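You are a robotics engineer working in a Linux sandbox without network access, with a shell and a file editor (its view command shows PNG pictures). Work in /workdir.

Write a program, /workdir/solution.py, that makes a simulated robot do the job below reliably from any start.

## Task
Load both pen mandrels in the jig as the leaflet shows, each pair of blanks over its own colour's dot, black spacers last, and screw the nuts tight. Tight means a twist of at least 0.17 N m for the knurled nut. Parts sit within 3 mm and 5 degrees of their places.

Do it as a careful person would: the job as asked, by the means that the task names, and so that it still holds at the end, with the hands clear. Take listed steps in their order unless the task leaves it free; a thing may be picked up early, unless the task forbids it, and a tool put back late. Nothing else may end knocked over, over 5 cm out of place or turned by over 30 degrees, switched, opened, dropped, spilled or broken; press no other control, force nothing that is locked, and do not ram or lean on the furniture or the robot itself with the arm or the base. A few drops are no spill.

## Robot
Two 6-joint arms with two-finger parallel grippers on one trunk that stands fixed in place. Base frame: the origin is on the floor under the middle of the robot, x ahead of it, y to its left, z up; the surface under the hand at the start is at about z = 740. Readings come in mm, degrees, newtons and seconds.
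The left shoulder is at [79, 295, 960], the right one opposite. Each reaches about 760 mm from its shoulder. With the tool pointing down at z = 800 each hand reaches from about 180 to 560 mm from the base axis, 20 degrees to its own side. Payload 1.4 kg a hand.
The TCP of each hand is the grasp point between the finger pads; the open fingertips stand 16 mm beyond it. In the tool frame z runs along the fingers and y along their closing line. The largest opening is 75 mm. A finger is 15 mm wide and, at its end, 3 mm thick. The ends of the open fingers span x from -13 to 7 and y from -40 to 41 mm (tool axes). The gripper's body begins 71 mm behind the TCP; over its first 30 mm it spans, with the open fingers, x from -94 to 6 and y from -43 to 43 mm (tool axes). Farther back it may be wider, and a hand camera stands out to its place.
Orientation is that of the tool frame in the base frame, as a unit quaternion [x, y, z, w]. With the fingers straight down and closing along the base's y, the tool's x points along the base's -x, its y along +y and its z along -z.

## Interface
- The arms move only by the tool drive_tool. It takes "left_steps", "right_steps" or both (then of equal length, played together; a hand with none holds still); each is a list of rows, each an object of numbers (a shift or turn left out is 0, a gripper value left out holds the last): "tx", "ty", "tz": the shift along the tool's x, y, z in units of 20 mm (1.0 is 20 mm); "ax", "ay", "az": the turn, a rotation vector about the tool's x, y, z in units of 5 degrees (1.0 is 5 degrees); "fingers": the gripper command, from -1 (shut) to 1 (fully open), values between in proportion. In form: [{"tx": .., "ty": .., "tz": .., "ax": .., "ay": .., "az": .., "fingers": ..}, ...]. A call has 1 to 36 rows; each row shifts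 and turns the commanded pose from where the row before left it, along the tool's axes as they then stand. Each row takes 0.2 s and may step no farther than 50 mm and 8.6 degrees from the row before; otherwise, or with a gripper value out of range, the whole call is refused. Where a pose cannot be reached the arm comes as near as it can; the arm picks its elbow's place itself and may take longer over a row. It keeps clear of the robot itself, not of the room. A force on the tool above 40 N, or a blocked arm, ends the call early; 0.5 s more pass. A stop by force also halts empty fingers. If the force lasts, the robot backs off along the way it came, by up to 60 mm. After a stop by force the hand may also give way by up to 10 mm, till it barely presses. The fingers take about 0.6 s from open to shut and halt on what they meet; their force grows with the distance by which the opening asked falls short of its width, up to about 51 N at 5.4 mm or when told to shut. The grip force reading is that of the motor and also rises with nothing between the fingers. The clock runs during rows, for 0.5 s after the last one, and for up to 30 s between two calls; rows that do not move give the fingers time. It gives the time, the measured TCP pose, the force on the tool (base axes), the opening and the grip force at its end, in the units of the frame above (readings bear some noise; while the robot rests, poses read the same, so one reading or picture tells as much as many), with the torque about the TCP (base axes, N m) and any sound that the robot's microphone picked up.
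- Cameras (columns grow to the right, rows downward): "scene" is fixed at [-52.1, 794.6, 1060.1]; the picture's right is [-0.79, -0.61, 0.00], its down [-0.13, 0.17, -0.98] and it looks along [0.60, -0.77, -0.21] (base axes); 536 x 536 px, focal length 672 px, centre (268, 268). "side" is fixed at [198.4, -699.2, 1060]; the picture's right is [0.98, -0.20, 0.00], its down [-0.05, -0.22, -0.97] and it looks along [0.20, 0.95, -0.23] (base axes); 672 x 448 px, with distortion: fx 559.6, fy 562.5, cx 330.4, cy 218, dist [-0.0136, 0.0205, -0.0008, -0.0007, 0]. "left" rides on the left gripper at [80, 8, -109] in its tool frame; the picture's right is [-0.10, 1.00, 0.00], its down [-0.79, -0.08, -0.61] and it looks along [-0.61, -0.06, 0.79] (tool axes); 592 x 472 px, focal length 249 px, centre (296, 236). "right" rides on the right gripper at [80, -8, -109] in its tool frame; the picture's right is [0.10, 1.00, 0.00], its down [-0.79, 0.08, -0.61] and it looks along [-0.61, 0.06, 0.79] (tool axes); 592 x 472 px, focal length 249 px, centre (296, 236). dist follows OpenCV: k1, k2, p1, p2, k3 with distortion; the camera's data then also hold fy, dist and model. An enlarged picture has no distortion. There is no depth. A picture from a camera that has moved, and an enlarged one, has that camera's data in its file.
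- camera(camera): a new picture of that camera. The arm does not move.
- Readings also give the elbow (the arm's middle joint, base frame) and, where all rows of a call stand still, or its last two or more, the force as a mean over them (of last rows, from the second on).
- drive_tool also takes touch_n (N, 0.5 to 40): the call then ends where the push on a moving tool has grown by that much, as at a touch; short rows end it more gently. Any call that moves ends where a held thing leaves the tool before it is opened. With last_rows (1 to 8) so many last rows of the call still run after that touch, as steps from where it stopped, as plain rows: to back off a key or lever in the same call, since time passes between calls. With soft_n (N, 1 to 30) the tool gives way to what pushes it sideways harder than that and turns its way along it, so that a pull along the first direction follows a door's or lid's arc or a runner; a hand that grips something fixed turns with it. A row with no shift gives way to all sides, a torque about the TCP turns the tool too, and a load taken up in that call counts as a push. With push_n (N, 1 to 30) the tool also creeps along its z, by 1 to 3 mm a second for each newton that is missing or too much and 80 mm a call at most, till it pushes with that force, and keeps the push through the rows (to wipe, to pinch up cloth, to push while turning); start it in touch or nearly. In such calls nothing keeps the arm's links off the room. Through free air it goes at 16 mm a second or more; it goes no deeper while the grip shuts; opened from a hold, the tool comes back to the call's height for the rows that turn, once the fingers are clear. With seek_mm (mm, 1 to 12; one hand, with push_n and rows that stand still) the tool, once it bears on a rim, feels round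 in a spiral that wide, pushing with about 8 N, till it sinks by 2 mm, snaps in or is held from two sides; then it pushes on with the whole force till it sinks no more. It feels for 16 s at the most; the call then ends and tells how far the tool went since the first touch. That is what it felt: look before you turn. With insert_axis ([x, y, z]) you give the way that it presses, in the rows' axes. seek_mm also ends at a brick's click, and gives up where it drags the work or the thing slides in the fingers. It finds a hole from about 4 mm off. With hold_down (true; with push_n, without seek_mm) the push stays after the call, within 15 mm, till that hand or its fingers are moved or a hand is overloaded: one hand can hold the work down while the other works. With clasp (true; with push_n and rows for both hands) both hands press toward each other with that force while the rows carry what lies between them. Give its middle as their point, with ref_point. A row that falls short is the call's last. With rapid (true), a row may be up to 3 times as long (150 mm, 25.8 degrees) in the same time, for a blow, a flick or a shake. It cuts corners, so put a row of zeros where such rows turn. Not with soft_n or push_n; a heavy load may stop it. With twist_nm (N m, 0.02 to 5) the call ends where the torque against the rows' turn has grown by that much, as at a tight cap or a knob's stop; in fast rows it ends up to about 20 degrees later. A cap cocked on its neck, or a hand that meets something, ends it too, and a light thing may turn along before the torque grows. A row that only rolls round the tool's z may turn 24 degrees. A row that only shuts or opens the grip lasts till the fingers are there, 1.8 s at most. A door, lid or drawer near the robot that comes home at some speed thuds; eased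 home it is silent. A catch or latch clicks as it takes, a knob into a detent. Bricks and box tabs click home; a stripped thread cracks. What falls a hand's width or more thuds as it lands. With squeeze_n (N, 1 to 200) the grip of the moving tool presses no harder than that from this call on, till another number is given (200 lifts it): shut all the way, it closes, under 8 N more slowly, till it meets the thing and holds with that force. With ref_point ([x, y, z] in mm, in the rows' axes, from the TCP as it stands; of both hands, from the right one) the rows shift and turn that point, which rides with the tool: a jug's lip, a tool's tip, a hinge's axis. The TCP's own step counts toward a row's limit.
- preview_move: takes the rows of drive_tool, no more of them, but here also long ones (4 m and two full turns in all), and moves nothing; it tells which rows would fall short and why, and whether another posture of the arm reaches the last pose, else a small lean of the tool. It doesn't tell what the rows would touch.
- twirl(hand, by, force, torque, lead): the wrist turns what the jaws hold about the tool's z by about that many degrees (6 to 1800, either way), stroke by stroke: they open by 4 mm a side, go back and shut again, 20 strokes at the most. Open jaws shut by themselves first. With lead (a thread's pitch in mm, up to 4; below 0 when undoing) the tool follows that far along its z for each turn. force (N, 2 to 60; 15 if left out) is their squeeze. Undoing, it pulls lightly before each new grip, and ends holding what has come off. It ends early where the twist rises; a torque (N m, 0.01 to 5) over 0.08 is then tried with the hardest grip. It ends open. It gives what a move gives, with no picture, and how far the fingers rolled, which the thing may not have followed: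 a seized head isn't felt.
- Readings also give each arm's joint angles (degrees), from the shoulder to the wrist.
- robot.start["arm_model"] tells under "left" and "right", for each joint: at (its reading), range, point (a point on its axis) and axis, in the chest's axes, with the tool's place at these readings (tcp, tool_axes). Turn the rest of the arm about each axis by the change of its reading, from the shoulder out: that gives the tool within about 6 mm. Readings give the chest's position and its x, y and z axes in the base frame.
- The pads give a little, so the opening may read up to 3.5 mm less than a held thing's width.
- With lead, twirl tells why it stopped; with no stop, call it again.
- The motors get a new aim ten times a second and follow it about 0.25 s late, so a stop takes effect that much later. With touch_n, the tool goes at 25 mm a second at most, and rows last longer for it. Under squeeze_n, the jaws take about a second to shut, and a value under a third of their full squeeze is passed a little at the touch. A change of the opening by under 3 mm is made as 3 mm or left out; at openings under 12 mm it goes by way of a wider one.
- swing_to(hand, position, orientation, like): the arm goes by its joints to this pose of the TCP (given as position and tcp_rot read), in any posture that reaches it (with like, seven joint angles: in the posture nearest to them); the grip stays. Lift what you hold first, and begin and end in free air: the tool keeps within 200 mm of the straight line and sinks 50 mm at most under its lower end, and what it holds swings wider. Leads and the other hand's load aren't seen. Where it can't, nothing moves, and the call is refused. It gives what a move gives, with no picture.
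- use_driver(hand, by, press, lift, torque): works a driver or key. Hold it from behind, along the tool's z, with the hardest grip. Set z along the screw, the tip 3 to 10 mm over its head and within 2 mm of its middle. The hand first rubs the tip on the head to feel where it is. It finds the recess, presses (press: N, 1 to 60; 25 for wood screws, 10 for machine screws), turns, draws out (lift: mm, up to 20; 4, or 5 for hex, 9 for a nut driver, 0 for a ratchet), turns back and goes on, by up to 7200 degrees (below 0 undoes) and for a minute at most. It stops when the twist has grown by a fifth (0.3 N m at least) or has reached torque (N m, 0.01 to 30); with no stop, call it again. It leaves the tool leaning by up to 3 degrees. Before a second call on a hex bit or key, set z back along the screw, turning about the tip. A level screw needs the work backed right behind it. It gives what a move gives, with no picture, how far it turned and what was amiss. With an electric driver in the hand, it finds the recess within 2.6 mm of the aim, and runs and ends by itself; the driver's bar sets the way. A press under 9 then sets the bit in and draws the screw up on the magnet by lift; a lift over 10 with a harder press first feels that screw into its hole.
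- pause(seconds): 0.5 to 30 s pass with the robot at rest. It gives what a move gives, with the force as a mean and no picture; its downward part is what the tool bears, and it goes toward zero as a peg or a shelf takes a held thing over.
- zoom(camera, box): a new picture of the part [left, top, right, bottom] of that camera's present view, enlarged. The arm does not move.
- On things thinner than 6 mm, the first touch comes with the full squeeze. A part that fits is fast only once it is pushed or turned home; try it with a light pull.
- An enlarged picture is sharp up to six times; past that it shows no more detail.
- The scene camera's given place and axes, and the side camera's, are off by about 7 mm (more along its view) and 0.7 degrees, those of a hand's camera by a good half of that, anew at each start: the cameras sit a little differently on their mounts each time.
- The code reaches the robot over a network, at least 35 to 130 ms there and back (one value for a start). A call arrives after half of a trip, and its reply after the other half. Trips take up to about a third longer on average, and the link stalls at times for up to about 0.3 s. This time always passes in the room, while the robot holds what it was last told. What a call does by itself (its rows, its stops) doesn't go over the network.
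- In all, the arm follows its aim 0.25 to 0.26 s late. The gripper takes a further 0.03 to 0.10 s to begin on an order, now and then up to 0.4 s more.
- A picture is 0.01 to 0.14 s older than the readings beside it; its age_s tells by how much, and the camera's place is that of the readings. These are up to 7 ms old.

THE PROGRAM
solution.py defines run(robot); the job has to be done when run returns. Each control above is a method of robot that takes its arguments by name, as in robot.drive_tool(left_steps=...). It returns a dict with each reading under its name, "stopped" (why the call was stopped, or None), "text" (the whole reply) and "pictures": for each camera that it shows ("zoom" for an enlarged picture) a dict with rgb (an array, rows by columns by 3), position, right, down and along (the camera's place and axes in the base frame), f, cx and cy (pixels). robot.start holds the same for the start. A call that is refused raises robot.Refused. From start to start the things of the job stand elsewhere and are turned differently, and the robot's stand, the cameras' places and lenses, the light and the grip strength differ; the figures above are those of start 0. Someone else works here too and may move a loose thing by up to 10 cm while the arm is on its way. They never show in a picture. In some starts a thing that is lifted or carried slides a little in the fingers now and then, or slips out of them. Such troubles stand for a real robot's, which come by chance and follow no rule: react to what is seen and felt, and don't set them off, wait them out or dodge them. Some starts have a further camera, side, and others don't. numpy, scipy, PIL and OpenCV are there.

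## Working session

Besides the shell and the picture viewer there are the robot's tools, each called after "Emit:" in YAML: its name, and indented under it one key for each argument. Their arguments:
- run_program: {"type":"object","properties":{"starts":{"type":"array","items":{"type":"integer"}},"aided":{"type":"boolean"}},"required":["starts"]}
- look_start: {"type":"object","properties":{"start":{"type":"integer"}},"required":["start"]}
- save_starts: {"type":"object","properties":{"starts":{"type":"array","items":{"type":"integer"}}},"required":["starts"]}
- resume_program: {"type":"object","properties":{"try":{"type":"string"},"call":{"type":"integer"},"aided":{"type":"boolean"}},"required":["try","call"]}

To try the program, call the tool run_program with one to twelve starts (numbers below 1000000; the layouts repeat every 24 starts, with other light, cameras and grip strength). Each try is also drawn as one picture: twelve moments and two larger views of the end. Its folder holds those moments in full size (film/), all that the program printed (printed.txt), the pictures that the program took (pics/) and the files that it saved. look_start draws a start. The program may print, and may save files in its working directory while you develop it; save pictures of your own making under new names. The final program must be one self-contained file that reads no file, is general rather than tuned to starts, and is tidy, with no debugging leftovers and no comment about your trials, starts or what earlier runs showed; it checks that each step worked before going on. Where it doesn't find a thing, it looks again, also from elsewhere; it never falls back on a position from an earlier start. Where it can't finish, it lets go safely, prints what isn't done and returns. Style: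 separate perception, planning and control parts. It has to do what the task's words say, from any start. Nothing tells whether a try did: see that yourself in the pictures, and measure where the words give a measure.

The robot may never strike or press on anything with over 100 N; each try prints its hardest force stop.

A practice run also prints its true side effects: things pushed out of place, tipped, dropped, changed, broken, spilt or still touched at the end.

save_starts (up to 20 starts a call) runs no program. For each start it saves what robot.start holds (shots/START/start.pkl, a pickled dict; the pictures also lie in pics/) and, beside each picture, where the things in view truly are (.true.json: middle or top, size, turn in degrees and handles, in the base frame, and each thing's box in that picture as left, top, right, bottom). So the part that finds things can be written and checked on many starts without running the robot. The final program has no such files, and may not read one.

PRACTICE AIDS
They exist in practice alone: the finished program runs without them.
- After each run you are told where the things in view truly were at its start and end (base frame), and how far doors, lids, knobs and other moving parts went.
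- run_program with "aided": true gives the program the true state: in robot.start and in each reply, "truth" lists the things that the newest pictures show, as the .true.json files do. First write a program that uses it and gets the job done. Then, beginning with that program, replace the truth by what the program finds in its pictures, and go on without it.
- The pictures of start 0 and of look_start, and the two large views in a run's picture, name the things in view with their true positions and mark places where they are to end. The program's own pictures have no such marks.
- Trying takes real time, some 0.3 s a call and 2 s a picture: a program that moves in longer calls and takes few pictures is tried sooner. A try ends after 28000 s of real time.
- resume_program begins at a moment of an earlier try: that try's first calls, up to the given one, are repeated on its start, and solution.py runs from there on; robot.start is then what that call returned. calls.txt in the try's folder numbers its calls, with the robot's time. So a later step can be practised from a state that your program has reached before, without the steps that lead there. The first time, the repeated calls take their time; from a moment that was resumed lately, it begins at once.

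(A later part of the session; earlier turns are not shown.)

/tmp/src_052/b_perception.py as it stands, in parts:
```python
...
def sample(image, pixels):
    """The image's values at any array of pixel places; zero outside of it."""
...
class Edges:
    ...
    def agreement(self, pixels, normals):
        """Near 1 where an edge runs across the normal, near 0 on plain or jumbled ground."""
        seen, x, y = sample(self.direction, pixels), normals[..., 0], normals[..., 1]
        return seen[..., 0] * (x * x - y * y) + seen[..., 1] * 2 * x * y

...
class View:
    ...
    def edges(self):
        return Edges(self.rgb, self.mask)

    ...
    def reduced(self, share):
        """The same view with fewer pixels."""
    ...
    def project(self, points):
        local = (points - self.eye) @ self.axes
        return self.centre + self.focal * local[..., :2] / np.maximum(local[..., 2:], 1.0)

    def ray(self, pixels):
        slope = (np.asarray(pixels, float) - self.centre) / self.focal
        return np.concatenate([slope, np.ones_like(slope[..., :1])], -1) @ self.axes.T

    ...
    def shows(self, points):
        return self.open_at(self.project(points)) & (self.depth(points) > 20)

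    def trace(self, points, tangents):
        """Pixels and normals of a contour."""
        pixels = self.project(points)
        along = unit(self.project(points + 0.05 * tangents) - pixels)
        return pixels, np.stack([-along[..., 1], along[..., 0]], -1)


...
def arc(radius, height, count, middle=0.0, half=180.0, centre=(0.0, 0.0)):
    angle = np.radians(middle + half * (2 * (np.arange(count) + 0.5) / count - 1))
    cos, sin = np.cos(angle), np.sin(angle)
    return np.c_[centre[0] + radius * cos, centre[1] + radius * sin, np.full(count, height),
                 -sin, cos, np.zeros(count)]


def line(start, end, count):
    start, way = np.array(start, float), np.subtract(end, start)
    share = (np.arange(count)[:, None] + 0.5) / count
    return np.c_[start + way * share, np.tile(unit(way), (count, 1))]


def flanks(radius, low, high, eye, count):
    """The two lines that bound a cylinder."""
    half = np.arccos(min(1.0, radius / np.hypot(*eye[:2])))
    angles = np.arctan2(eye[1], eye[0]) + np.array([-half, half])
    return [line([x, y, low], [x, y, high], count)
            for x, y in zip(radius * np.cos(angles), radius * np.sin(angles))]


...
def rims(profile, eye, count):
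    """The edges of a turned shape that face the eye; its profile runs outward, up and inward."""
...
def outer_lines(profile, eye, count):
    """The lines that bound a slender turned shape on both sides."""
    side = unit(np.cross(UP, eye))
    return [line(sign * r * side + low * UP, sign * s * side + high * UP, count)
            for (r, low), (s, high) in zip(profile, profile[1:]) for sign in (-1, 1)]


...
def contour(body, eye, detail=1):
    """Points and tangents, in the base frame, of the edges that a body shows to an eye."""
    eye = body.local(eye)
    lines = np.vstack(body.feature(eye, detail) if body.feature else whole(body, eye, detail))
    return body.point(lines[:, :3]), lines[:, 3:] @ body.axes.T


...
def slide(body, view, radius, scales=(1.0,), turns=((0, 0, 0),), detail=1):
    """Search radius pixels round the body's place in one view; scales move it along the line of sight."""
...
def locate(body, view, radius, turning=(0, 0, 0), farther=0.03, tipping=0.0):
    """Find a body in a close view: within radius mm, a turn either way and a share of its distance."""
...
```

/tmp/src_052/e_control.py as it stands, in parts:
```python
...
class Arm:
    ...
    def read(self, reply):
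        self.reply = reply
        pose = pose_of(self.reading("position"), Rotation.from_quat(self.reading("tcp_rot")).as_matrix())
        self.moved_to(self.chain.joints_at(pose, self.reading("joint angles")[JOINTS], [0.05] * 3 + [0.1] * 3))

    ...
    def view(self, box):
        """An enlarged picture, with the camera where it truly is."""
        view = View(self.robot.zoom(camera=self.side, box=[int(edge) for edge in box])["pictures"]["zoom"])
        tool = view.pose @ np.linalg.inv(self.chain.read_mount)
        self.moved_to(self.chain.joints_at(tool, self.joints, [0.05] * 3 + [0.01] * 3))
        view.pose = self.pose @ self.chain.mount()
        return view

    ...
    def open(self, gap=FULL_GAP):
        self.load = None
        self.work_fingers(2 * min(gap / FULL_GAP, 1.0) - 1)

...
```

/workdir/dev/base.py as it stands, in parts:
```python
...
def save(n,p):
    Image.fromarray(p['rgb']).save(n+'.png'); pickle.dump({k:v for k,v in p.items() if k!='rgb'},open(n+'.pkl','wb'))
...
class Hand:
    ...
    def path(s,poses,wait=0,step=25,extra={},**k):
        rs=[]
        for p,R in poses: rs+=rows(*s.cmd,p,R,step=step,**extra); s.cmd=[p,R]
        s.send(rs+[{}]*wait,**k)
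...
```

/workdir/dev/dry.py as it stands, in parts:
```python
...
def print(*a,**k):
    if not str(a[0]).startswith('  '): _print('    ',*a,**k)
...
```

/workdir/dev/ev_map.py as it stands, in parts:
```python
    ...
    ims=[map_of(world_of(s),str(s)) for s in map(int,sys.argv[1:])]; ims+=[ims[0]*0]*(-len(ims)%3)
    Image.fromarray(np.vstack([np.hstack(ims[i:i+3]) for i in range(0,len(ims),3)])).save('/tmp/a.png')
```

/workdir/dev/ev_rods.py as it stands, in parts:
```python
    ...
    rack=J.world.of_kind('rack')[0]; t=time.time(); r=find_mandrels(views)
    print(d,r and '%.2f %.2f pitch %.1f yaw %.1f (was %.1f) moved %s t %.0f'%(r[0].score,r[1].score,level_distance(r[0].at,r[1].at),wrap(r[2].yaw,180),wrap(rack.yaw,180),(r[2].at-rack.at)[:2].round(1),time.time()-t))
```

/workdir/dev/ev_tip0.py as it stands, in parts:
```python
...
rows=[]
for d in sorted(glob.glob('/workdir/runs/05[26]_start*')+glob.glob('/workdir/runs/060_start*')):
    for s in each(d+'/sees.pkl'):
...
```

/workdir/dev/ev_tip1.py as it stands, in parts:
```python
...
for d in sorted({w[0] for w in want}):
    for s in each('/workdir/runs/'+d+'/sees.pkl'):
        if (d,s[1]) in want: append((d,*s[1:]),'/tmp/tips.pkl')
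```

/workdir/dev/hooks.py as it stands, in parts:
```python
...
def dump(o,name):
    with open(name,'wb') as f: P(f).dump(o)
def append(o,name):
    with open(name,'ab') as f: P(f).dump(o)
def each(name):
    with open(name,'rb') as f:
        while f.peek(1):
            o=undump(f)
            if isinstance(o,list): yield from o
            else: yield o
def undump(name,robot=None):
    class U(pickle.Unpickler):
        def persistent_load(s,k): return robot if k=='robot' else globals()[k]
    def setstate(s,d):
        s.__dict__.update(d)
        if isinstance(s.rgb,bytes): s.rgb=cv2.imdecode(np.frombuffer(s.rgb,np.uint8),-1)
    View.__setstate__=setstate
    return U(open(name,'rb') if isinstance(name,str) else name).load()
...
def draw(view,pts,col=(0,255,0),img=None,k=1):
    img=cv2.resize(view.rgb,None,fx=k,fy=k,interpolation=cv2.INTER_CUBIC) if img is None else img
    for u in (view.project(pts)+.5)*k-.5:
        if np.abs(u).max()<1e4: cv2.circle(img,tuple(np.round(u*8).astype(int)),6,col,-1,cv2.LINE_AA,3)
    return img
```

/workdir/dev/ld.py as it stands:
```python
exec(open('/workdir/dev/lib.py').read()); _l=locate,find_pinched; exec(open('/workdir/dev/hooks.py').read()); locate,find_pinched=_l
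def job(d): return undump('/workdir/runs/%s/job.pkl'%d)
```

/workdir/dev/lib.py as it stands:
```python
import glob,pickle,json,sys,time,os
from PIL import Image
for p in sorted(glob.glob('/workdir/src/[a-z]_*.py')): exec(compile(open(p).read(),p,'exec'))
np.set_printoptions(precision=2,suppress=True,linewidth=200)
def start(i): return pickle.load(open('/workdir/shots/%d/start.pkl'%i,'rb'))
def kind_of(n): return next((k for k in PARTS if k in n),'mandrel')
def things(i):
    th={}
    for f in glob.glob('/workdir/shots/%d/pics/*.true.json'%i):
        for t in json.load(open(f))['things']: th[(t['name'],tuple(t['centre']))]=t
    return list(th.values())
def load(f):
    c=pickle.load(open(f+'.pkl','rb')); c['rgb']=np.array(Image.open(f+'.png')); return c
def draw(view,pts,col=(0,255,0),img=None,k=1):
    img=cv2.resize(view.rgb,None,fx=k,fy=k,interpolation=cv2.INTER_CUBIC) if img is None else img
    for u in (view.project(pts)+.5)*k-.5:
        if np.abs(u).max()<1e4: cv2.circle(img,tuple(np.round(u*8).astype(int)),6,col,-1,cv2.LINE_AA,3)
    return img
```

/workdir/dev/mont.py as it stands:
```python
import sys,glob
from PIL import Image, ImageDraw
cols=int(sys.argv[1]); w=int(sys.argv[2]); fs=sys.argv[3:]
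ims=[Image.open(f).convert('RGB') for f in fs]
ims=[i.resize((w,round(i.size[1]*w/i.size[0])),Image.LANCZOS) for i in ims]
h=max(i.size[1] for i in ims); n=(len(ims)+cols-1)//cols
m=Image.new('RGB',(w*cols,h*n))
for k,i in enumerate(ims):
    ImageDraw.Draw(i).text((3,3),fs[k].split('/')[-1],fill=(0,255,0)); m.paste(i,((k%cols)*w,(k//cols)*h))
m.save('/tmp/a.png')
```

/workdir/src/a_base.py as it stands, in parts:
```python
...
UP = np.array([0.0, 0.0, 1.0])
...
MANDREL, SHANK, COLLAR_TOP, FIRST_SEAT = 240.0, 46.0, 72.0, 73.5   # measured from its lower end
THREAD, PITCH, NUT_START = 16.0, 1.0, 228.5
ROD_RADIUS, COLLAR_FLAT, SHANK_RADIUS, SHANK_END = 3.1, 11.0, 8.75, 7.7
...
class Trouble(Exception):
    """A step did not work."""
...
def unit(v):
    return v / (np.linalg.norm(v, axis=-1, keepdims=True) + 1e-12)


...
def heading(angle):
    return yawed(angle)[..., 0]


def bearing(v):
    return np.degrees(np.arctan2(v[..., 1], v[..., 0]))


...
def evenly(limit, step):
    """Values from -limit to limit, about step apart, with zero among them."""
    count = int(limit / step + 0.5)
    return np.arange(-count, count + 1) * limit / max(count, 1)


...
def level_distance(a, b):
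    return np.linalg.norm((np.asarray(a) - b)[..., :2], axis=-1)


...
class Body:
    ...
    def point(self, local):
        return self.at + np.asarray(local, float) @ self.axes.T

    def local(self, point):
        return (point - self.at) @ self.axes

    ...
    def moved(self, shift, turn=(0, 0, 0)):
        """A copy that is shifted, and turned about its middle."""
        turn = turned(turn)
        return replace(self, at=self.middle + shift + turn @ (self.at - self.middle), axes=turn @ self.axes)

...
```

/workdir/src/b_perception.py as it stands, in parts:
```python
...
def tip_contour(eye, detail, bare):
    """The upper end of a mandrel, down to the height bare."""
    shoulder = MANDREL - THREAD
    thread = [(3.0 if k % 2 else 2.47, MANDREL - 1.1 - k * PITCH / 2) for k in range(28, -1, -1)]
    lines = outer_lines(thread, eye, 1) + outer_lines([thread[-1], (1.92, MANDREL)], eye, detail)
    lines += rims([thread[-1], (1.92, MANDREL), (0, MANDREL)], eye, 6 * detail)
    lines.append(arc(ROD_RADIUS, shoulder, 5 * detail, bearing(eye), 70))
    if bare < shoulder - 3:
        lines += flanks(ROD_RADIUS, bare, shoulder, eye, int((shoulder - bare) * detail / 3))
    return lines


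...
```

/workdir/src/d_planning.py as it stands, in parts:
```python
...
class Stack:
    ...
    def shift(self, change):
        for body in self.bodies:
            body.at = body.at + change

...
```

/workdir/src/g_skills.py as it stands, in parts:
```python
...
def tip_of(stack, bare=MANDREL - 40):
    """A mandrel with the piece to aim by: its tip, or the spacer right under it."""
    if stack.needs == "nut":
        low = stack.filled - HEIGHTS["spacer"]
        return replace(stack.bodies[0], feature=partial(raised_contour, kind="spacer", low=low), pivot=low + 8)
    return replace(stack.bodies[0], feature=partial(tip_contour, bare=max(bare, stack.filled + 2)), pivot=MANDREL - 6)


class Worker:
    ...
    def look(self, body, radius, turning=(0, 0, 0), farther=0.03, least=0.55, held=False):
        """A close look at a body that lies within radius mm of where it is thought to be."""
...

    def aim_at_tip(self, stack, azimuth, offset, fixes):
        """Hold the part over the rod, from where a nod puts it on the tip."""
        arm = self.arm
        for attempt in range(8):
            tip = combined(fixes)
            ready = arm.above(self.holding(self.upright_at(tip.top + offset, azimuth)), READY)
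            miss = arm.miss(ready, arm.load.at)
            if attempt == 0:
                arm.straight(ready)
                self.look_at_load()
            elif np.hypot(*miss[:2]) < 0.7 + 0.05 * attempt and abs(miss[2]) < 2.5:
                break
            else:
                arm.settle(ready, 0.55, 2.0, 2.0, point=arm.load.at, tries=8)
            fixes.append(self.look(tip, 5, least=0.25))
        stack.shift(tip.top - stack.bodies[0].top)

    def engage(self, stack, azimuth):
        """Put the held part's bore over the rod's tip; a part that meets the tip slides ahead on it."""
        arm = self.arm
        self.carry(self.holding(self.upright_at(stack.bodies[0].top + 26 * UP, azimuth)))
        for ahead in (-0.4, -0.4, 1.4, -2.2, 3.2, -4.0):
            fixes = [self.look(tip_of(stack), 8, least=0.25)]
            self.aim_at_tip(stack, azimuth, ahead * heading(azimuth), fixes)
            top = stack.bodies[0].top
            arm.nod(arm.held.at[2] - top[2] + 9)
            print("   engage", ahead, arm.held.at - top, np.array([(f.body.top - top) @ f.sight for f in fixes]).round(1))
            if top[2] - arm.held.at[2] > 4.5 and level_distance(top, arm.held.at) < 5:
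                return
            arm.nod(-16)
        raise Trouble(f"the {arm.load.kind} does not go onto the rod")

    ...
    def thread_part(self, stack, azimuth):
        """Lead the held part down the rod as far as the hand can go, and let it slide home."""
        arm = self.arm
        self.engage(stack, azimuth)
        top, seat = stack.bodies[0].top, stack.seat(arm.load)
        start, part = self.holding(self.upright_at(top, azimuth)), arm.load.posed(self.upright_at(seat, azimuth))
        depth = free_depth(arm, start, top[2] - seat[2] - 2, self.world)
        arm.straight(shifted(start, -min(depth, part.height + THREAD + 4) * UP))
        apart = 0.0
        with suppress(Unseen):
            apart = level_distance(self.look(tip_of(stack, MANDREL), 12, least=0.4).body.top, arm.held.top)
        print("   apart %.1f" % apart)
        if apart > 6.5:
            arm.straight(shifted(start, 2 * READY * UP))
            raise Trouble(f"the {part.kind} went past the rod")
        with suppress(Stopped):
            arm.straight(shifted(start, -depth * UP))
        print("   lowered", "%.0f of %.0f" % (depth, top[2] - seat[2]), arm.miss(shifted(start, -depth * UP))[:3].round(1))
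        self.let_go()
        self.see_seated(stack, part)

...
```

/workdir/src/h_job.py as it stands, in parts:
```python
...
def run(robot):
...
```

```bash
cd /workdir; cat > dev/ev_tip2.py <<'E'
exec(open('/workdir/dev/ld.py').read())
import sys
cv2.setNumThreads(1)
from scipy.ndimage import maximum_filter
def cands(body,view,radius,K=7):
    depth=view.depth(body.middle); coarse=view.reduced(min(1.0,6.0*depth/view.focal)); r=int(radius*coarse.focal/depth)
    steps=np.arange(-r,r+1); shifts=np.stack(np.meshgrid(steps,steps),-1).reshape(-1,2).astype(np.float32)
    pixels,normals=coarse.trace(*contour(body,coarse.eye,2))
    sc=coarse.edges.agreement(pixels.astype(np.float32)+shifts[:,None],normals.astype(np.float32)).mean(1).reshape(len(steps),-1)
    pk=np.flatnonzero((sc==maximum_filter(sc,(25,9))).ravel()); pk=pk[np.argsort(-sc.ravel()[pk])][:K]
    out=[]
    for k in pk:
        place=coarse.eye+coarse.ray(coarse.project(body.middle)+shifts[k])*depth
        out.append((float(sc.ravel()[k]),locate(body.moved(place-body.middle),view,0.3)))
    return out
part=int(sys.argv[1]); res=[]
for i,(d,n,body,f,v,a,k) in enumerate(each('/tmp/tips.pkl')):
    if i%2!=part: continue
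    res.append((i,d,n,f,cands(body,v,9)))
dump(res,'/tmp/tipc%d.pkl'%part)
E
time (OMP_NUM_THREADS=1 python3 dev/ev_tip2.py 0 & OMP_NUM_THREADS=1 python3 dev/ev_tip2.py 1; wait)
```

```text
real	6m0.617s
user	10m42.233s
sys	0m5.654s
```

```bash
cd /workdir; cat > dev/ev_tip3.py <<'E'
exec(open('/workdir/dev/ld.py').read())
C={r[0]:r for p in (0,1) for r in undump('/tmp/tipc%d.pkl'%p)}
def agree(b,v,lines,mag=False):
    L=np.vstack(lines); pts,tan=b.point(L[:,:3]),L[:,3:]@b.axes.T; sh=v.shows(pts)
    px,nm=v.trace(pts,tan)
    a=np.linalg.norm(sample(v.edges.direction,px),axis=-1) if mag else v.edges.agreement(px,nm)
    return float(a[sh].mean()) if sh.any() else 0.
def feats(b,v):
    eye=b.local(v.eye); sh=MANDREL-THREAD; side=unit(np.cross(UP,eye)); bare=b.feature.keywords['bare']
    pts=contour(b,v.eye,3)[0]
    inner=lambda lo,hi,xs:[line(x*side+lo*UP,x*side+hi*UP,12) for x in xs]
    f=[b.score,v.shows(pts).mean(),agree(b,v,[arc(ROD_RADIUS,sh,15,bearing(eye),60)]),
       agree(b,v,inner(sh+2,MANDREL-3,(-2.2,-1.5,-.8,0,.8,1.5,2.2)),True),
       min(agree(b,v,inner(sh+2,MANDREL-3,xs),True) for xs in ((-2.2,-1.5,-.8),(.8,1.5,2.2))),
       agree(b,v,inner(max(bare,sh-20)+3,sh-2,(-2.2,-1.5,-.8,.8,1.5,2.2))),
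       agree(b,v,outer_lines([(3,MANDREL-1.1),(1.92,MANDREL)],eye,4)+rims([(3,MANDREL-1.1),(1.92,MANDREL),(0,MANDREL)],eye,18))]
    return f
out=[]
for i,(d,n,body,f,v,a,k) in enumerate(each('/tmp/tips.pkl')):
    cs=[f]+[c[1] for c in C[i][4]]
    sight=unit(f.middle-v.eye); R=np.array([v.axes[:,0],np.cross(sight,v.axes[:,0]),sight])
    out.append((d,n,np.array([feats(b,v) for b in cs]),np.array([R@(b.middle-body.middle) for b in cs]),[0]+[c[0] for c in C[i][4]]))
pickle.dump(out,open('/tmp/tipf.pkl','wb'))
E
time python3 dev/ev_tip3.py; python3 - <<'E'
import pickle,numpy as np
np.set_printoptions(precision=2,suppress=True,linewidth=200)
O=pickle.load(open('/tmp/tipf.pkl','rb'))
T,F=[],[]
for d,n,f,p,c in O:
    if f[0,0]>.5 and d!='060_start109':
        far=np.hypot(*(p-p[0])[:,:2].T)>1.5
        T.append(f[0]); F+=list(f[far])
T,F=np.array(T),np.array(F); print(len(T),len(F))
for j,nm in enumerate('score shown shoulder thr thrmin rodshade cap'.split()): print(nm,np.percentile(T[:,j],[0,1,5,50,95]),np.percentile(F[:,j],[5,50,95,99,100]))
E
```

```text
369 2134
score [0.5  0.5  0.51 0.58 0.82] [0.2  0.29 0.46 0.56 0.76]
shown [0.72 0.78 0.87 1.   1.  ] [0.76 1.   1.   1.   1.  ]
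shoulder [0.24 0.63 0.7  0.89 0.96] [-0.45 -0.1   0.45  0.68  0.9 ]
thr [0.61 0.66 0.7  0.79 0.85] [0.19 0.53 0.78 0.83 0.98]
thrmin [0.43 0.56 0.61 0.75 0.82] [0.05 0.38 0.75 0.81 0.97]
rodshade [0.28 0.34 0.39 0.57 0.73] [0.03 0.33 0.61 0.69 0.87]
cap [0.   0.   0.17 0.56 0.74] [-0.1   0.03  0.28  0.38  0.71]
real	0m20.612s
user	0m17.652s
sys	0m2.580s
```

```bash
cd /workdir; cat > dev/ev_tip4.py <<'E'
exec(open('/workdir/dev/ld.py').read())
C={r[0]:r for p in (0,1) for r in undump('/tmp/tipc%d.pkl'%p)}
O=pickle.load(open('/tmp/tipf.pkl','rb')); ims=[]; truth={}; marg=[]
for i,(d,n,body,f,v,a,k) in enumerate(each('/tmp/tips.pkl')):
    _,_,F,P,_=O[i]; m=.5*F[:,0]*F[:,1]**.5+.35*F[:,2]+.15*F[:,4]; j=m.argmax(); cs=[f]+[c[1] for c in C[i][4]]
    far=np.hypot(*(P-P[j])[:,:2].T)>1.2
    truth[i]=(cs[j],m[j]); marg.append((m[j],m[far].max() if far.any() else 0))
    if far[0] or m[j]<.5:
        img=draw(v,contour(f,v.eye,3)[0],(255,0,0)); img=draw(v,contour(cs[j],v.eye,3)[0],img=img); img=np.ascontiguousarray(img[::-1,::-1]); cv2.putText(img,'%s %d %.2f'%(d,n,m[j]),(5,460),0,.9,(255,0,0),2); ims.append(cv2.resize(img,(237,189),interpolation=cv2.INTER_AREA))
dump(truth,'/tmp/tipt.pkl'); M=np.array(marg); print(len(ims),np.percentile(M[:,0],[0,5,6,8,10,50]),np.percentile(M[:,1],[50,95,99,100]),np.sort(M[:,0]-M[:,1])[:50])
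ims=ims[:56]; ims+=[ims[0]*0]*(-len(ims)%8); Image.fromarray(np.vstack([np.hstack(ims[r:r+8]) for r in range(0,len(ims),8)])).save('/tmp/a.png')
E
time python3 dev/ev_tip4.py
```

```text
Traceback (most recent call last):
  File "/workdir/dev/ev_tip4.py", line 10, in <module>
    dump(truth,'/tmp/tipt.pkl'); M=np.array(marg); print(len(ims),np.percentile(M[:,0],[0,5,6,8,10,50]),np.percentile(M[:,1],[50,95,99,100]),np.sort(M[:,0]-M[:,1])[:50])
    ~~~~^^^^^^^^^^^^^^^^^^^^^^^
  File "<string>", line 31, in dump
TypeError: 'numpy.ndarray' object is not callable

real	0m3.723s
user	0m3.701s
sys	0m0.099s
```

View /tmp/a.png

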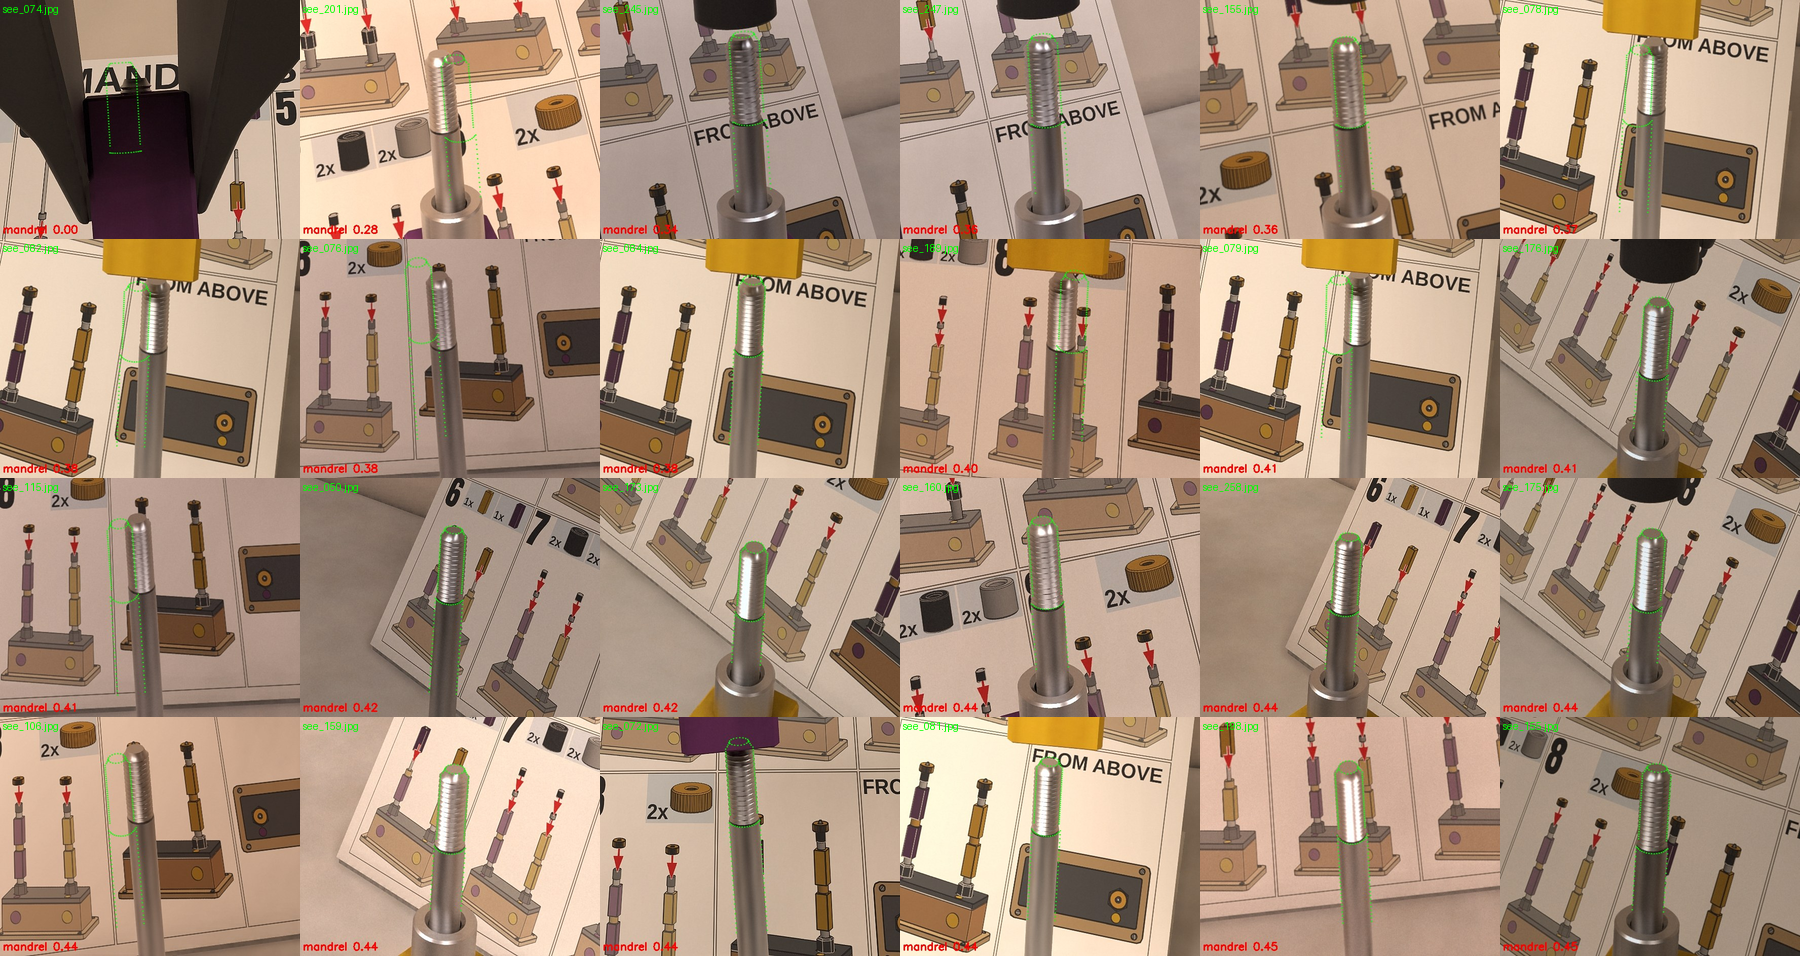

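```bash
cd /workdir; sed -i 's/_,_,F,P,_=O/_,_,F,Q,_=O/; s/(P-P\[j\])/(Q-Q[j])/' dev/ev_tip4.py; time python3 dev/ev_tip4.py
```

```text
37 [0.12 0.51 0.56 0.59 0.6  0.7 ] [0.32 0.48 0.53 0.63] [0.   0.   0.   0.   0.01 0.01 0.01 0.01 0.01 0.01 0.02 0.02 0.03 0.03 0.04 0.04 0.05 0.05 0.07 0.07 0.08 0.09 0.09 0.1  0.1  0.11 0.11 0.11 0.13 0.13 0.13 0.14 0.14 0.15 0.15 0.16 0.16 0.16 0.17
 0.18 0.18 0.18 0.19 0.19 0.19 0.19 0.19 0.19 0.2  0.2 ]
real	0m4.957s
user	0m4.703s
sys	0m0.137s
```

View /tmp/a.png

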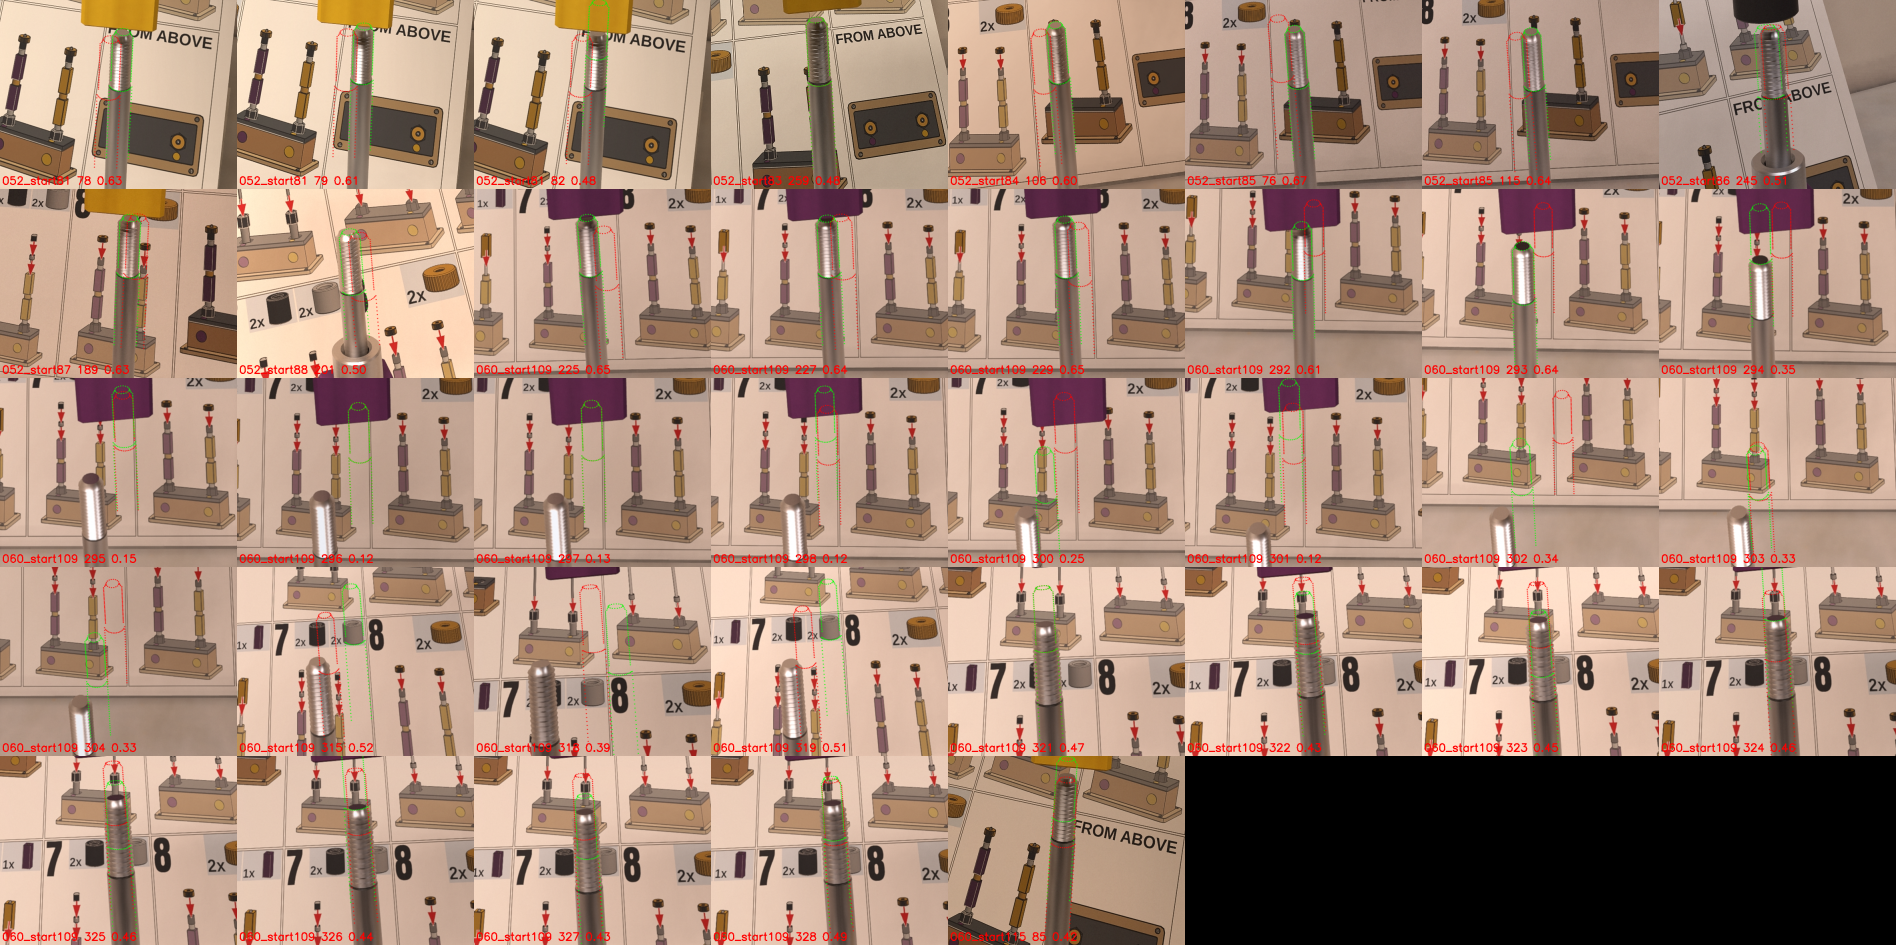

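```bash
cd /workdir; cat > dev/ev_tip5.py <<'E'
exec(open('/workdir/dev/ld.py').read())
cv2.setNumThreads(1)
T=undump('/tmp/tipt.pkl'); rng=np.random.default_rng(0)
def variant(n,half,cap=6,zig=1):
    def f(eye,detail,bare):
        shoulder = MANDREL - THREAD
        thread = [(3.0 if k % 2 else 2.47, MANDREL - 1.1 - k * PITCH / 2) for k in range(28, -1, -1)]
        lines = (outer_lines(thread, eye, 1) if zig else outer_lines([(2.8,shoulder),(2.8,MANDREL-1.1)],eye,14)) + outer_lines([thread[-1], (1.92, MANDREL)], eye, detail)
        lines += rims([thread[-1], (1.92, MANDREL), (0, MANDREL)], eye, cap * detail)
        lines.append(arc(ROD_RADIUS, shoulder, n, bearing(eye), half))
        if bare < shoulder - 3: lines += flanks(ROD_RADIUS, bare, shoulder, eye, int((shoulder - bare) * detail / 3))
        return lines
    return f
V={'old':variant(10,70),'30':variant(30,70),'50':variant(50,70),'30cap':variant(30,70,12),'50cap':variant(50,70,14),'20s':variant(20,70,8,0),'35s':variant(35,70,10,0)}
names=sys.argv[1:]; bad={k:[] for k in names}; N=0
for i,(d,n,body,f,v,a,k) in enumerate(each('/tmp/tips.pkl')):
    if d=='060_start109' and n>292: continue
    t,m=T[i]
    if m<.5: t=f if (d,n)!=('052_start81',82) else None
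    if t is None: continue
    N+=1; depth=v.depth(body.middle); coarse=v.reduced(min(1,6*depth/v.focal)); sight=unit(t.middle-v.eye)
    for nm in names:
        b=replace(body,feature=partial(V[nm],**body.feature.keywords))
        g=slide(b,coarse,8*coarse.focal/depth,1+evenly(.03,.015),detail=2); e=g.middle-t.middle; e-=sight*(e@sight)
        if abs(e@v.axes[:,0])>.8 or np.linalg.norm(e)>1.6: bad[nm].append((d[4:],n,round(float(e@v.axes[:,0]),1),round(float(e@v.axes[:,1]),1)))
for k in bad: print(k,len(bad[k]),'of',N,bad[k][:14])
E
time (OMP_NUM_THREADS=1 python3 dev/ev_tip5.py old 30 50 20s & OMP_NUM_THREADS=1 python3 dev/ev_tip5.py 30cap 50cap 35s; wait)
```

```text
30cap 1 of 468 [('start88', 201, 3.2, 0.9)]
50cap 1 of 468 [('start88', 201, 3.2, 0.9)]
35s 2 of 468 [('start86', 245, -1.0, -0.6), ('start88', 201, 3.2, 1.0)]
old 15 of 468 [('start81', 78, 3.3, -1.9), ('start81', 79, 4.0, -1.6), ('start84', 106, 4.1, -1.8), ('start85', 76, 4.2, 1.1), ('start85', 115, 3.9, -2.1), ('start86', 245, -1.3, -0.1), ('start87', 189, -1.9, 0.9), ('start109', 225, -4.1, -2.9), ('start109', 227, -3.7, -1.3), ('start109', 229, -3.5, -2.5), ('start109', 231, -3.8, -2.1), ('start109', 285, -1.7, 6.5), ('start109', 286, -1.7, 5.8), ('start109', 287, -0.8, 0.2)]
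30 1 of 468 [('start88', 201, 3.2, 0.9)]
50 1 of 468 [('start88', 201, 3.2, 0.9)]
20s 2 of 468 [('start86', 245, -1.0, -0.3), ('start88', 201, 3.3, 1.0)]
real	4m13.989s
user	7m0.096s
sys	0m44.365s
```

```bash
cd /workdir; python3 - <<'E'
import pickle,subprocess
rows=pickle.load(open('/tmp/tiprows.pkl','rb'))
R=sorted([x for x in rows if x[2]==12],key=lambda x:x[3])[:6]+sorted([x for x in rows if x[2]==12],key=lambda x:x[7])[1:5]
print([(x[0],x[1],x[2],round(x[3],2),round(x[7],2)) for x in R])
subprocess.run(['python3','dev/mont.py','4','400']+['runs/%s/see_%03d.jpg'%x[:2] for x in R]+['runs/060_start115/see_085.jpg','runs/052_start88/see_201.jpg'])
E
grep -n -B6 -A4 'apart 0.0' runs/052_start91/detail.txt | cut -c1-200
```

```text
[('052_start91', 74, 12, 0.0, np.float64(0.28)), ('060_start109', 329, 12, 0.22, np.float64(1.0)), ('060_start109', 260, 12, 0.27, np.float64(1.0)), ('060_start114', 92, 12, 0.63, np.float64(1.0)), ('056_start101', 91, 12, 0.65, np.float64(1.0)), ('056_start101', 116, 12, 0.67, np.float64(1.0)), ('052_start81', 174, 12, 0.86, np.float64(0.53)), ('060_start124', 177, 12, 0.78, np.float64(0.55)), ('052_start90', 191, 12, 0.89, np.float64(0.57)), ('052_start85', 189, 12, 0.92, np.float64(0.59))]
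49-   seated 0.60 [0.7  0.21 0.23] yaw -0
50-  > purple [407. 164.] l tilt 48 lean 0.0 askew 0.0 az 270.0 0.0 cost 6.5 purple call 253 see 65 t 425
51-   pick [ 1.05 -0.02  1.29]
52-   load [-0.3 -0.2  0.4] [-0.4  0.4  0.1] 0.94
53-   load [ 1.9  0.6 -6.3] [ 0.6  0.8 -0. ] 0.77
54-   engage -0.4 [  0.59  -0.23 -10.71] [ 0.5 -1.   0.2]
55:   apart 0.0
56-   lowered 136 of 156 [-3.2 -0.9 -3.4]
57-   seated 0.85 [0.74 0.36 0.27] yaw 2
58-  > yellow [335. 228.] r tilt 48 lean 0.0 askew 0.0 az 0.0 0.0 cost 7.9 yellow call 295 see 75 t 499
59-   pick [-0.85 -0.06  1.56]
```

View /tmp/a.png

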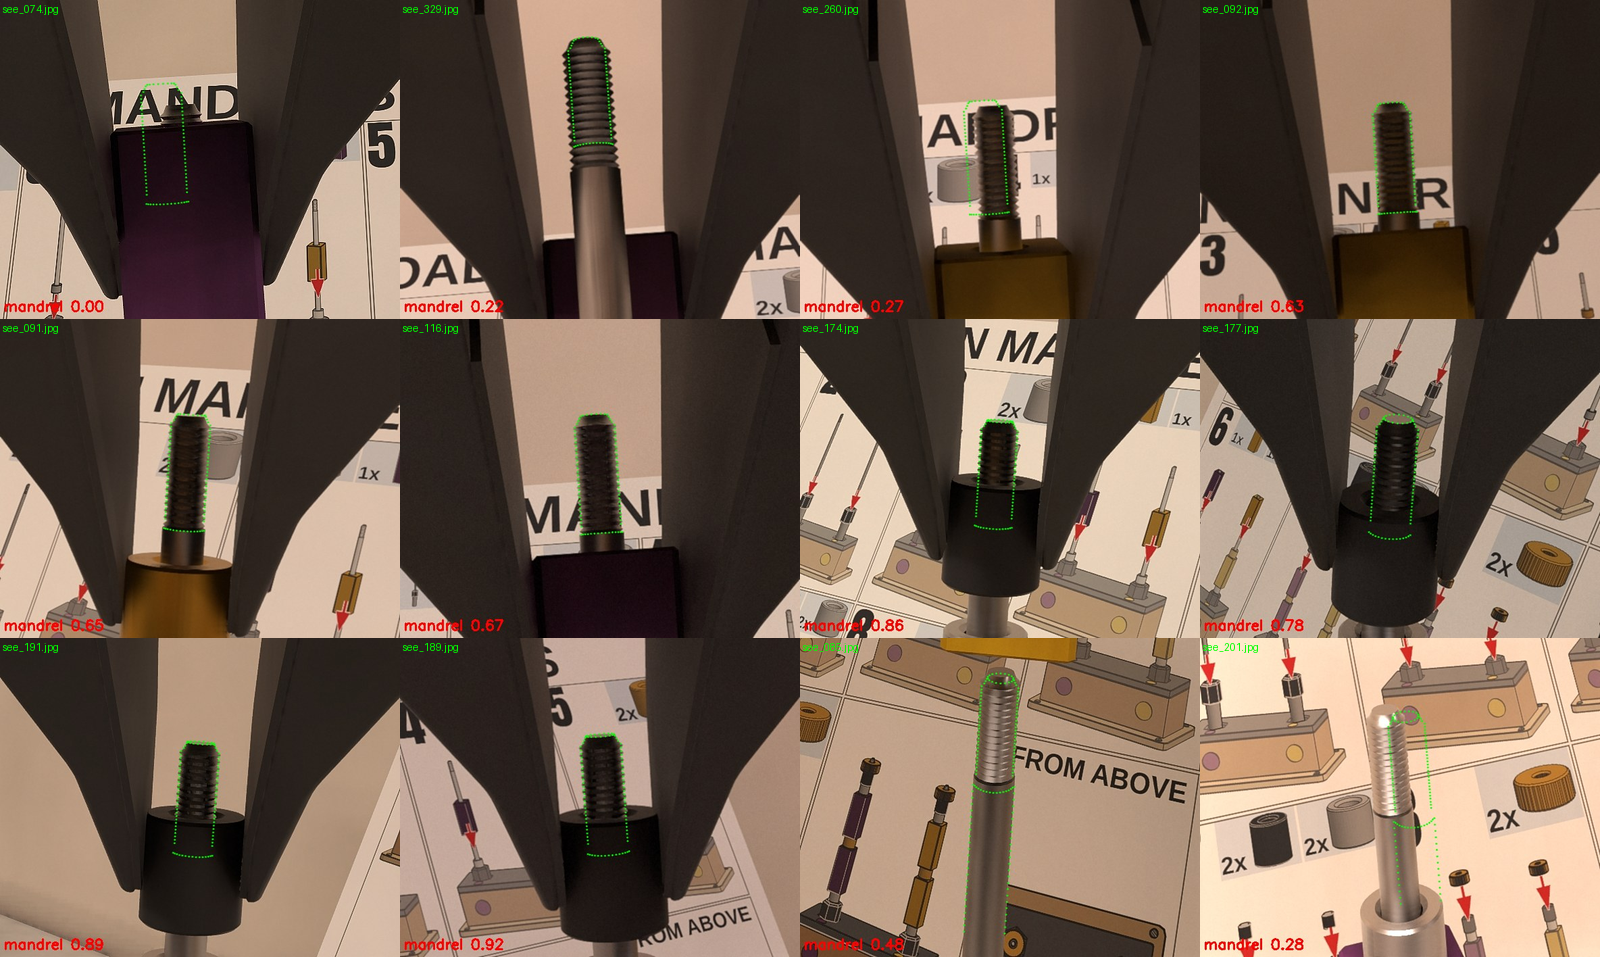

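```bash
cd /workdir; rm -rf /tmp/src_060; cp -r src /tmp/src_060; python3 - <<'E'
import sys; sys.path.insert(0,'/workdir/dev'); from sub import *
sub('b','''    lines.append(arc(ROD_RADIUS, shoulder, 5 * detail, bearing(eye), 70))
''','''    lines.append(arc(ROD_RADIUS, shoulder, 30 if detail < 3 else 15, bearing(eye), 70))   # the surest mark to search by
''')
sub('g','''    def aim_at_tip(self, stack, azimuth, offset, fixes):
        """Hold the part over the rod, from where a nod puts it on the tip."""
        arm = self.arm
''','''    def aim_at_tip(self, stack, azimuth, offset):
        """Hold the part over the rod, from where a nod puts it on the tip; returns the tip's place."""
        arm, fixes = self.arm, [self.look(tip_of(stack), 10, least=0.3)]
''')
sub('g','''            fixes.append(self.look(tip, 5, least=0.25))
        stack.shift(tip.top - stack.bodies[0].top)
''','''            fixes.append(self.look(tip, 5, least=0.3))
        print("   tip", tip.top - stack.bodies[0].top, np.array([(f.body.top - tip.top) @ f.sight for f in fixes]).round(1), "%.2f" % min(f.body.score for f in fixes))
        return tip.top
''')
sub('g','''            fixes = [self.look(tip_of(stack), 8, least=0.25)]
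            self.aim_at_tip(stack, azimuth, ahead * heading(azimuth), fixes)
            top = stack.bodies[0].top
''','''            top = self.aim_at_tip(stack, azimuth, ahead * heading(azimuth))
''')
sub('g','''arm.held.at - top, np.array([(f.body.top - top) @ f.sight for f in fixes]).round(1))
''','''arm.held.at - top)
''')
sub('g','''level_distance(top, arm.held.at) < 5:
                return
''','''level_distance(top, arm.held.at) < 5:
                return stack.shift(top - stack.bodies[0].top)
''')
sub('g','''        apart = 0.0
''','''        apart = np.inf
''')
sub('g','''raise Trouble(f"the {part.kind} went past the rod")''','''raise Trouble(f"the rod is not seen to run through the {part.kind}")''')
E
cat > dev/ev_tip6.py <<'E'
exec(open('/workdir/dev/ld.py').read())
cv2.setNumThreads(1)
def rep(d,n,t,g,v,E):
    sight=unit(t.middle-v.eye); e=np.array([v.axes[:,0],np.cross(sight,v.axes[:,0]),sight])@(g.middle-t.middle); E.append([*e,g.score-t.score,g.score])
    if np.hypot(*e[:2])>.8 or g.score<.4: print(d,n,e,'%.2f %.2f'%(t.score,g.score))
E=[]
if sys.argv[1]=='a':
  T=undump('/tmp/tipt.pkl')
  for i,(d,n,body,f,v,a,k) in enumerate(each('/tmp/tips.pkl')):
    if d=='060_start109' and n>292: continue
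    t,m=T[i]; t=f if m<.5 else t
    body.feature=partial(tip_contour,**body.feature.keywords); rep(d,n,t,locate(body,v,10 if a[0]==8 else 5,*a[1:]),v,E)
else:
  for d in sorted(glob.glob('/workdir/runs/060_start*')+glob.glob('/workdir/runs/056_start10*')):
    for _,n,body,f,v,a,k in each(d+'/sees.pkl'):
        if body.kind=='mandrel' and (body.pivot or 0)>MANDREL-THREAD and not k and a[0]==12: rep(d[14:],n,f,locate(body,v,*a),v,E)
print(sys.argv[1],len(E)); print(np.percentile(E,[1,10,50,90,99],axis=0))
E
time (OMP_NUM_THREADS=1 python3 dev/ev_tip6.py a > /tmp/o1 & OMP_NUM_THREADS=1 python3 dev/ev_tip6.py b >/tmp/o2; wait); cat /tmp/o1 /tmp/o2
```

```text
052_start81 82 [-4.3   2.35  1.03] 0.38 0.43
052_start81 84 [-0.    0.01 -0.03] 0.38 0.37
052_start83 185 [-0.44  0.08 -3.77] 0.47 0.37
052_start86 245 [-0.79 -0.44  3.88] 0.32 0.58
052_start88 201 [3.25 1.11 2.83] 0.28 0.36
060_start108 172 [ 0.2   0.81 -4.87] 0.53 0.54
060_start109 275 [-0.1  -0.67  4.58] 0.45 0.39
060_start109 283 [-0.12 -0.03  0.53] 0.38 0.38
060_start112 134 [-0.23 -0.88  3.9 ] 0.57 0.55
060_start112 160 [ 0.78 -0.18 -2.41] 0.44 0.36
060_start115 85 [-0.02  0.88  0.42] 0.48 0.66
a 469
[[-0.28 -0.46 -5.41 -0.07  0.39]
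 [-0.02 -0.03 -0.6  -0.01  0.48]
 [-0.    0.   -0.    0.    0.56]
 [ 0.03  0.02  0.38  0.01  0.79]
 [ 0.33  0.27  3.91  0.15  0.87]]
060_start109 260 [4.09 1.6  2.44] 0.27 0.22
060_start109 329 [0.46 0.41 6.83] 0.22 0.29
b 188
[[-0.01 -0.01 -0.25 -0.    0.58]
 [-0.   -0.   -0.01 -0.    0.77]
 [ 0.    0.    0.    0.    0.84]
 [ 0.    0.    0.02  0.    0.91]
 [ 0.12  0.09  0.62  0.    0.94]]
real	2m17.728s
user	3m37.937s
sys	0m10.007s
```

```bash
cd /workdir; for s in 106 108 110 111; do echo == $s; grep -B3 -A2 -E 'Trying|^   !' runs/060_start$s/detail.txt | cut -c1-170; done; grep -h stand runs/060_start*/detail.txt | cut -c1-60
```

```text
== 106
   lowered 30 of 32 [-0.3  0.8  0. ]
   seated 0.67 [-1.61 -0.1   0.68] yaw -40
  > spacer [467. -62.] r tilt 49 lean 0.0 askew 0.0 az 30.0 30.0 cost 6.5 yellow call 803 see 207 t 1225
   !1 take take take come_from_above look call 810 see 208 gap [28.7, 27.3]
Setback: the spacer is not seen where it should be.
   review 2 [('spacer', array([473.,  11., 748.]), False, 0, 0.91)] []
== 108
   load [-12.1   1.7  -0.3] [ 0.5  6.8 -9.2] 0.85
   stand 0 [ 0.7 -0.3  0.2] 0.75
  > steel [ 523. -149.] r tilt 45 lean 0.0 askew 0.0 az 20.0 40.0 cost 4.9 yellow call 173 see 41 t 294
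   !1 take take take come_from_above look call 180 see 42 gap [20.4, 25.1]
Setback: the steel is not seen where it should be.
   review 2 [('steel', array([ 453., -177.,  746.]), False, 0, 0.82)] []
--
   seated 0.83 [-1.11 -1.17  0.16] yaw 3
  > steel [ 453. -177.] r tilt 45 lean 0.0 askew 0.0 az 0.0 40.0 cost 5.0 yellow call 533 see 188 t 847
   pick [-1.75  0.97 -0.14]
   !2 take take take lift straight glide glide drive send call 549 see 190 gap [32.8, 0.3]
Setback: the right arm was stopped: stopped in row 7 (right hand): the held thing left the tool; the commanded pose is now the measured one.
   review 2 [('steel', array([ 456., -176.,  746.]), False, 0, 0.81)] []
== 110
  > brass [664.  60.] l tilt 39 lean 20 askew 0.0 az 290.0 310.0 cost 16.2 [ 390. -100.] call 72 see 0 t 172
   pick [-3.89  1.95 -6.1 ]
   !1 take take take call 83 see 2 gap [27.7, 74.9]
Setback: the fingers do not get round the brass.
  > brass [667.  60.] l tilt 39 lean 20 askew 0.0 az 290.0 310.0 cost 20.1 [ 390. -100.] call 86 see 2 t 204
   pick [-1.03  0.44 -2.05]
   !2 take take take close_on call 97 see 5 gap [0.0, 74.9]
Setback: the fingers did not close on the brass as they should.
   review 2 [('brass', array([677.,  47., 746.]), False, 0, 0.87)] []
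== 111
   seated 0.82 [-0.54 -1.54  0.17] yaw 4
  > brass [ 284. -165.] l tilt 45 lean 0.0 askew 0.0 az 300.0 330.0 cost 5.3 purple call 369 see 83 t 643
   pick [ 0.26  0.44 -0.59]
   !1 take take take close_on call 380 see 86 gap [0.0, 32.8]
Setback: the fingers did not close on the brass as they should.
   review 2 [('brass', array([ 366., -143.,  746.]), False, 0, 0.93)] []
--
   seated 0.87 [-0.41  0.44  0.49] yaw 5
  > purple [259. 226.] l tilt 37 lean 0.0 askew 0.0 az 270.0 0.0 cost 7.8 purple call 526 see 136 t 903
   pick [ 0.41 -0.4   0.38]
   !2 take take take close_on call 552 see 140 gap [0.0, 32.8]
Setback: the fingers did not close on the purple as they should.
   review 2 [('purple', array([249., 224., 750.]), True, -70, 1.0)] []
   stand 0 [ 0.4 -0.1 -0.3] 0.72
   stand 0 [-0.3 -0.4 -0.5] 0.83
   stand 0 [0.5 0.7 0.8] 0.73
   stand 0 [ 1.3 -0.7  0.1] 0.80
   stand 0 [ 0.1 -0.1 -0.6] 0.86
   stand 0 [ 0.4 -0.2 -1. ] 0.86
   stand 0 [ 0.7  1.4 -0.2] 0.80
   stand 0 [ 0.7 -0.3  0.2] 0.75
   stand 0 [ 0.7 -1.2  0.5] 0.83
   stand 0 [ 1.6 -0.3  0. ] 0.77
   stand 0 [ 0.4 -1.6 -1.2] 0.72
   stand 0 [-1.4 -1.5 -0.9] 0.84
   stand 0 [-0.4 -0.6 -0.8] 0.83
   stand 0 [ 3.2 -0.6  0. ] 0.73
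   stand 0 [ 0.1  0.4 -0.6] 0.80
   stand 0 [-1.3 -0.3 -0.9] 0.73
   stand 0 [1.7 0.8 0.9] 0.73
   stand 0 [ 0.1  1.2 -0.7] 0.82
   stand 0 [ 0.4 -0.8 -0.7] 0.83
   stand 0 [ 0.2 -1.3 -1.9] 0.81
   stand 0 [-0.2 -0.2 -0.6] 0.74
   stand 0 [ 0.3 -1.7 -0.7] 0.80
   stand 0 [-0.4  1.4 -0.7] 0.75
   stand 0 [-0.3  0.6 -0.3] 0.76
```

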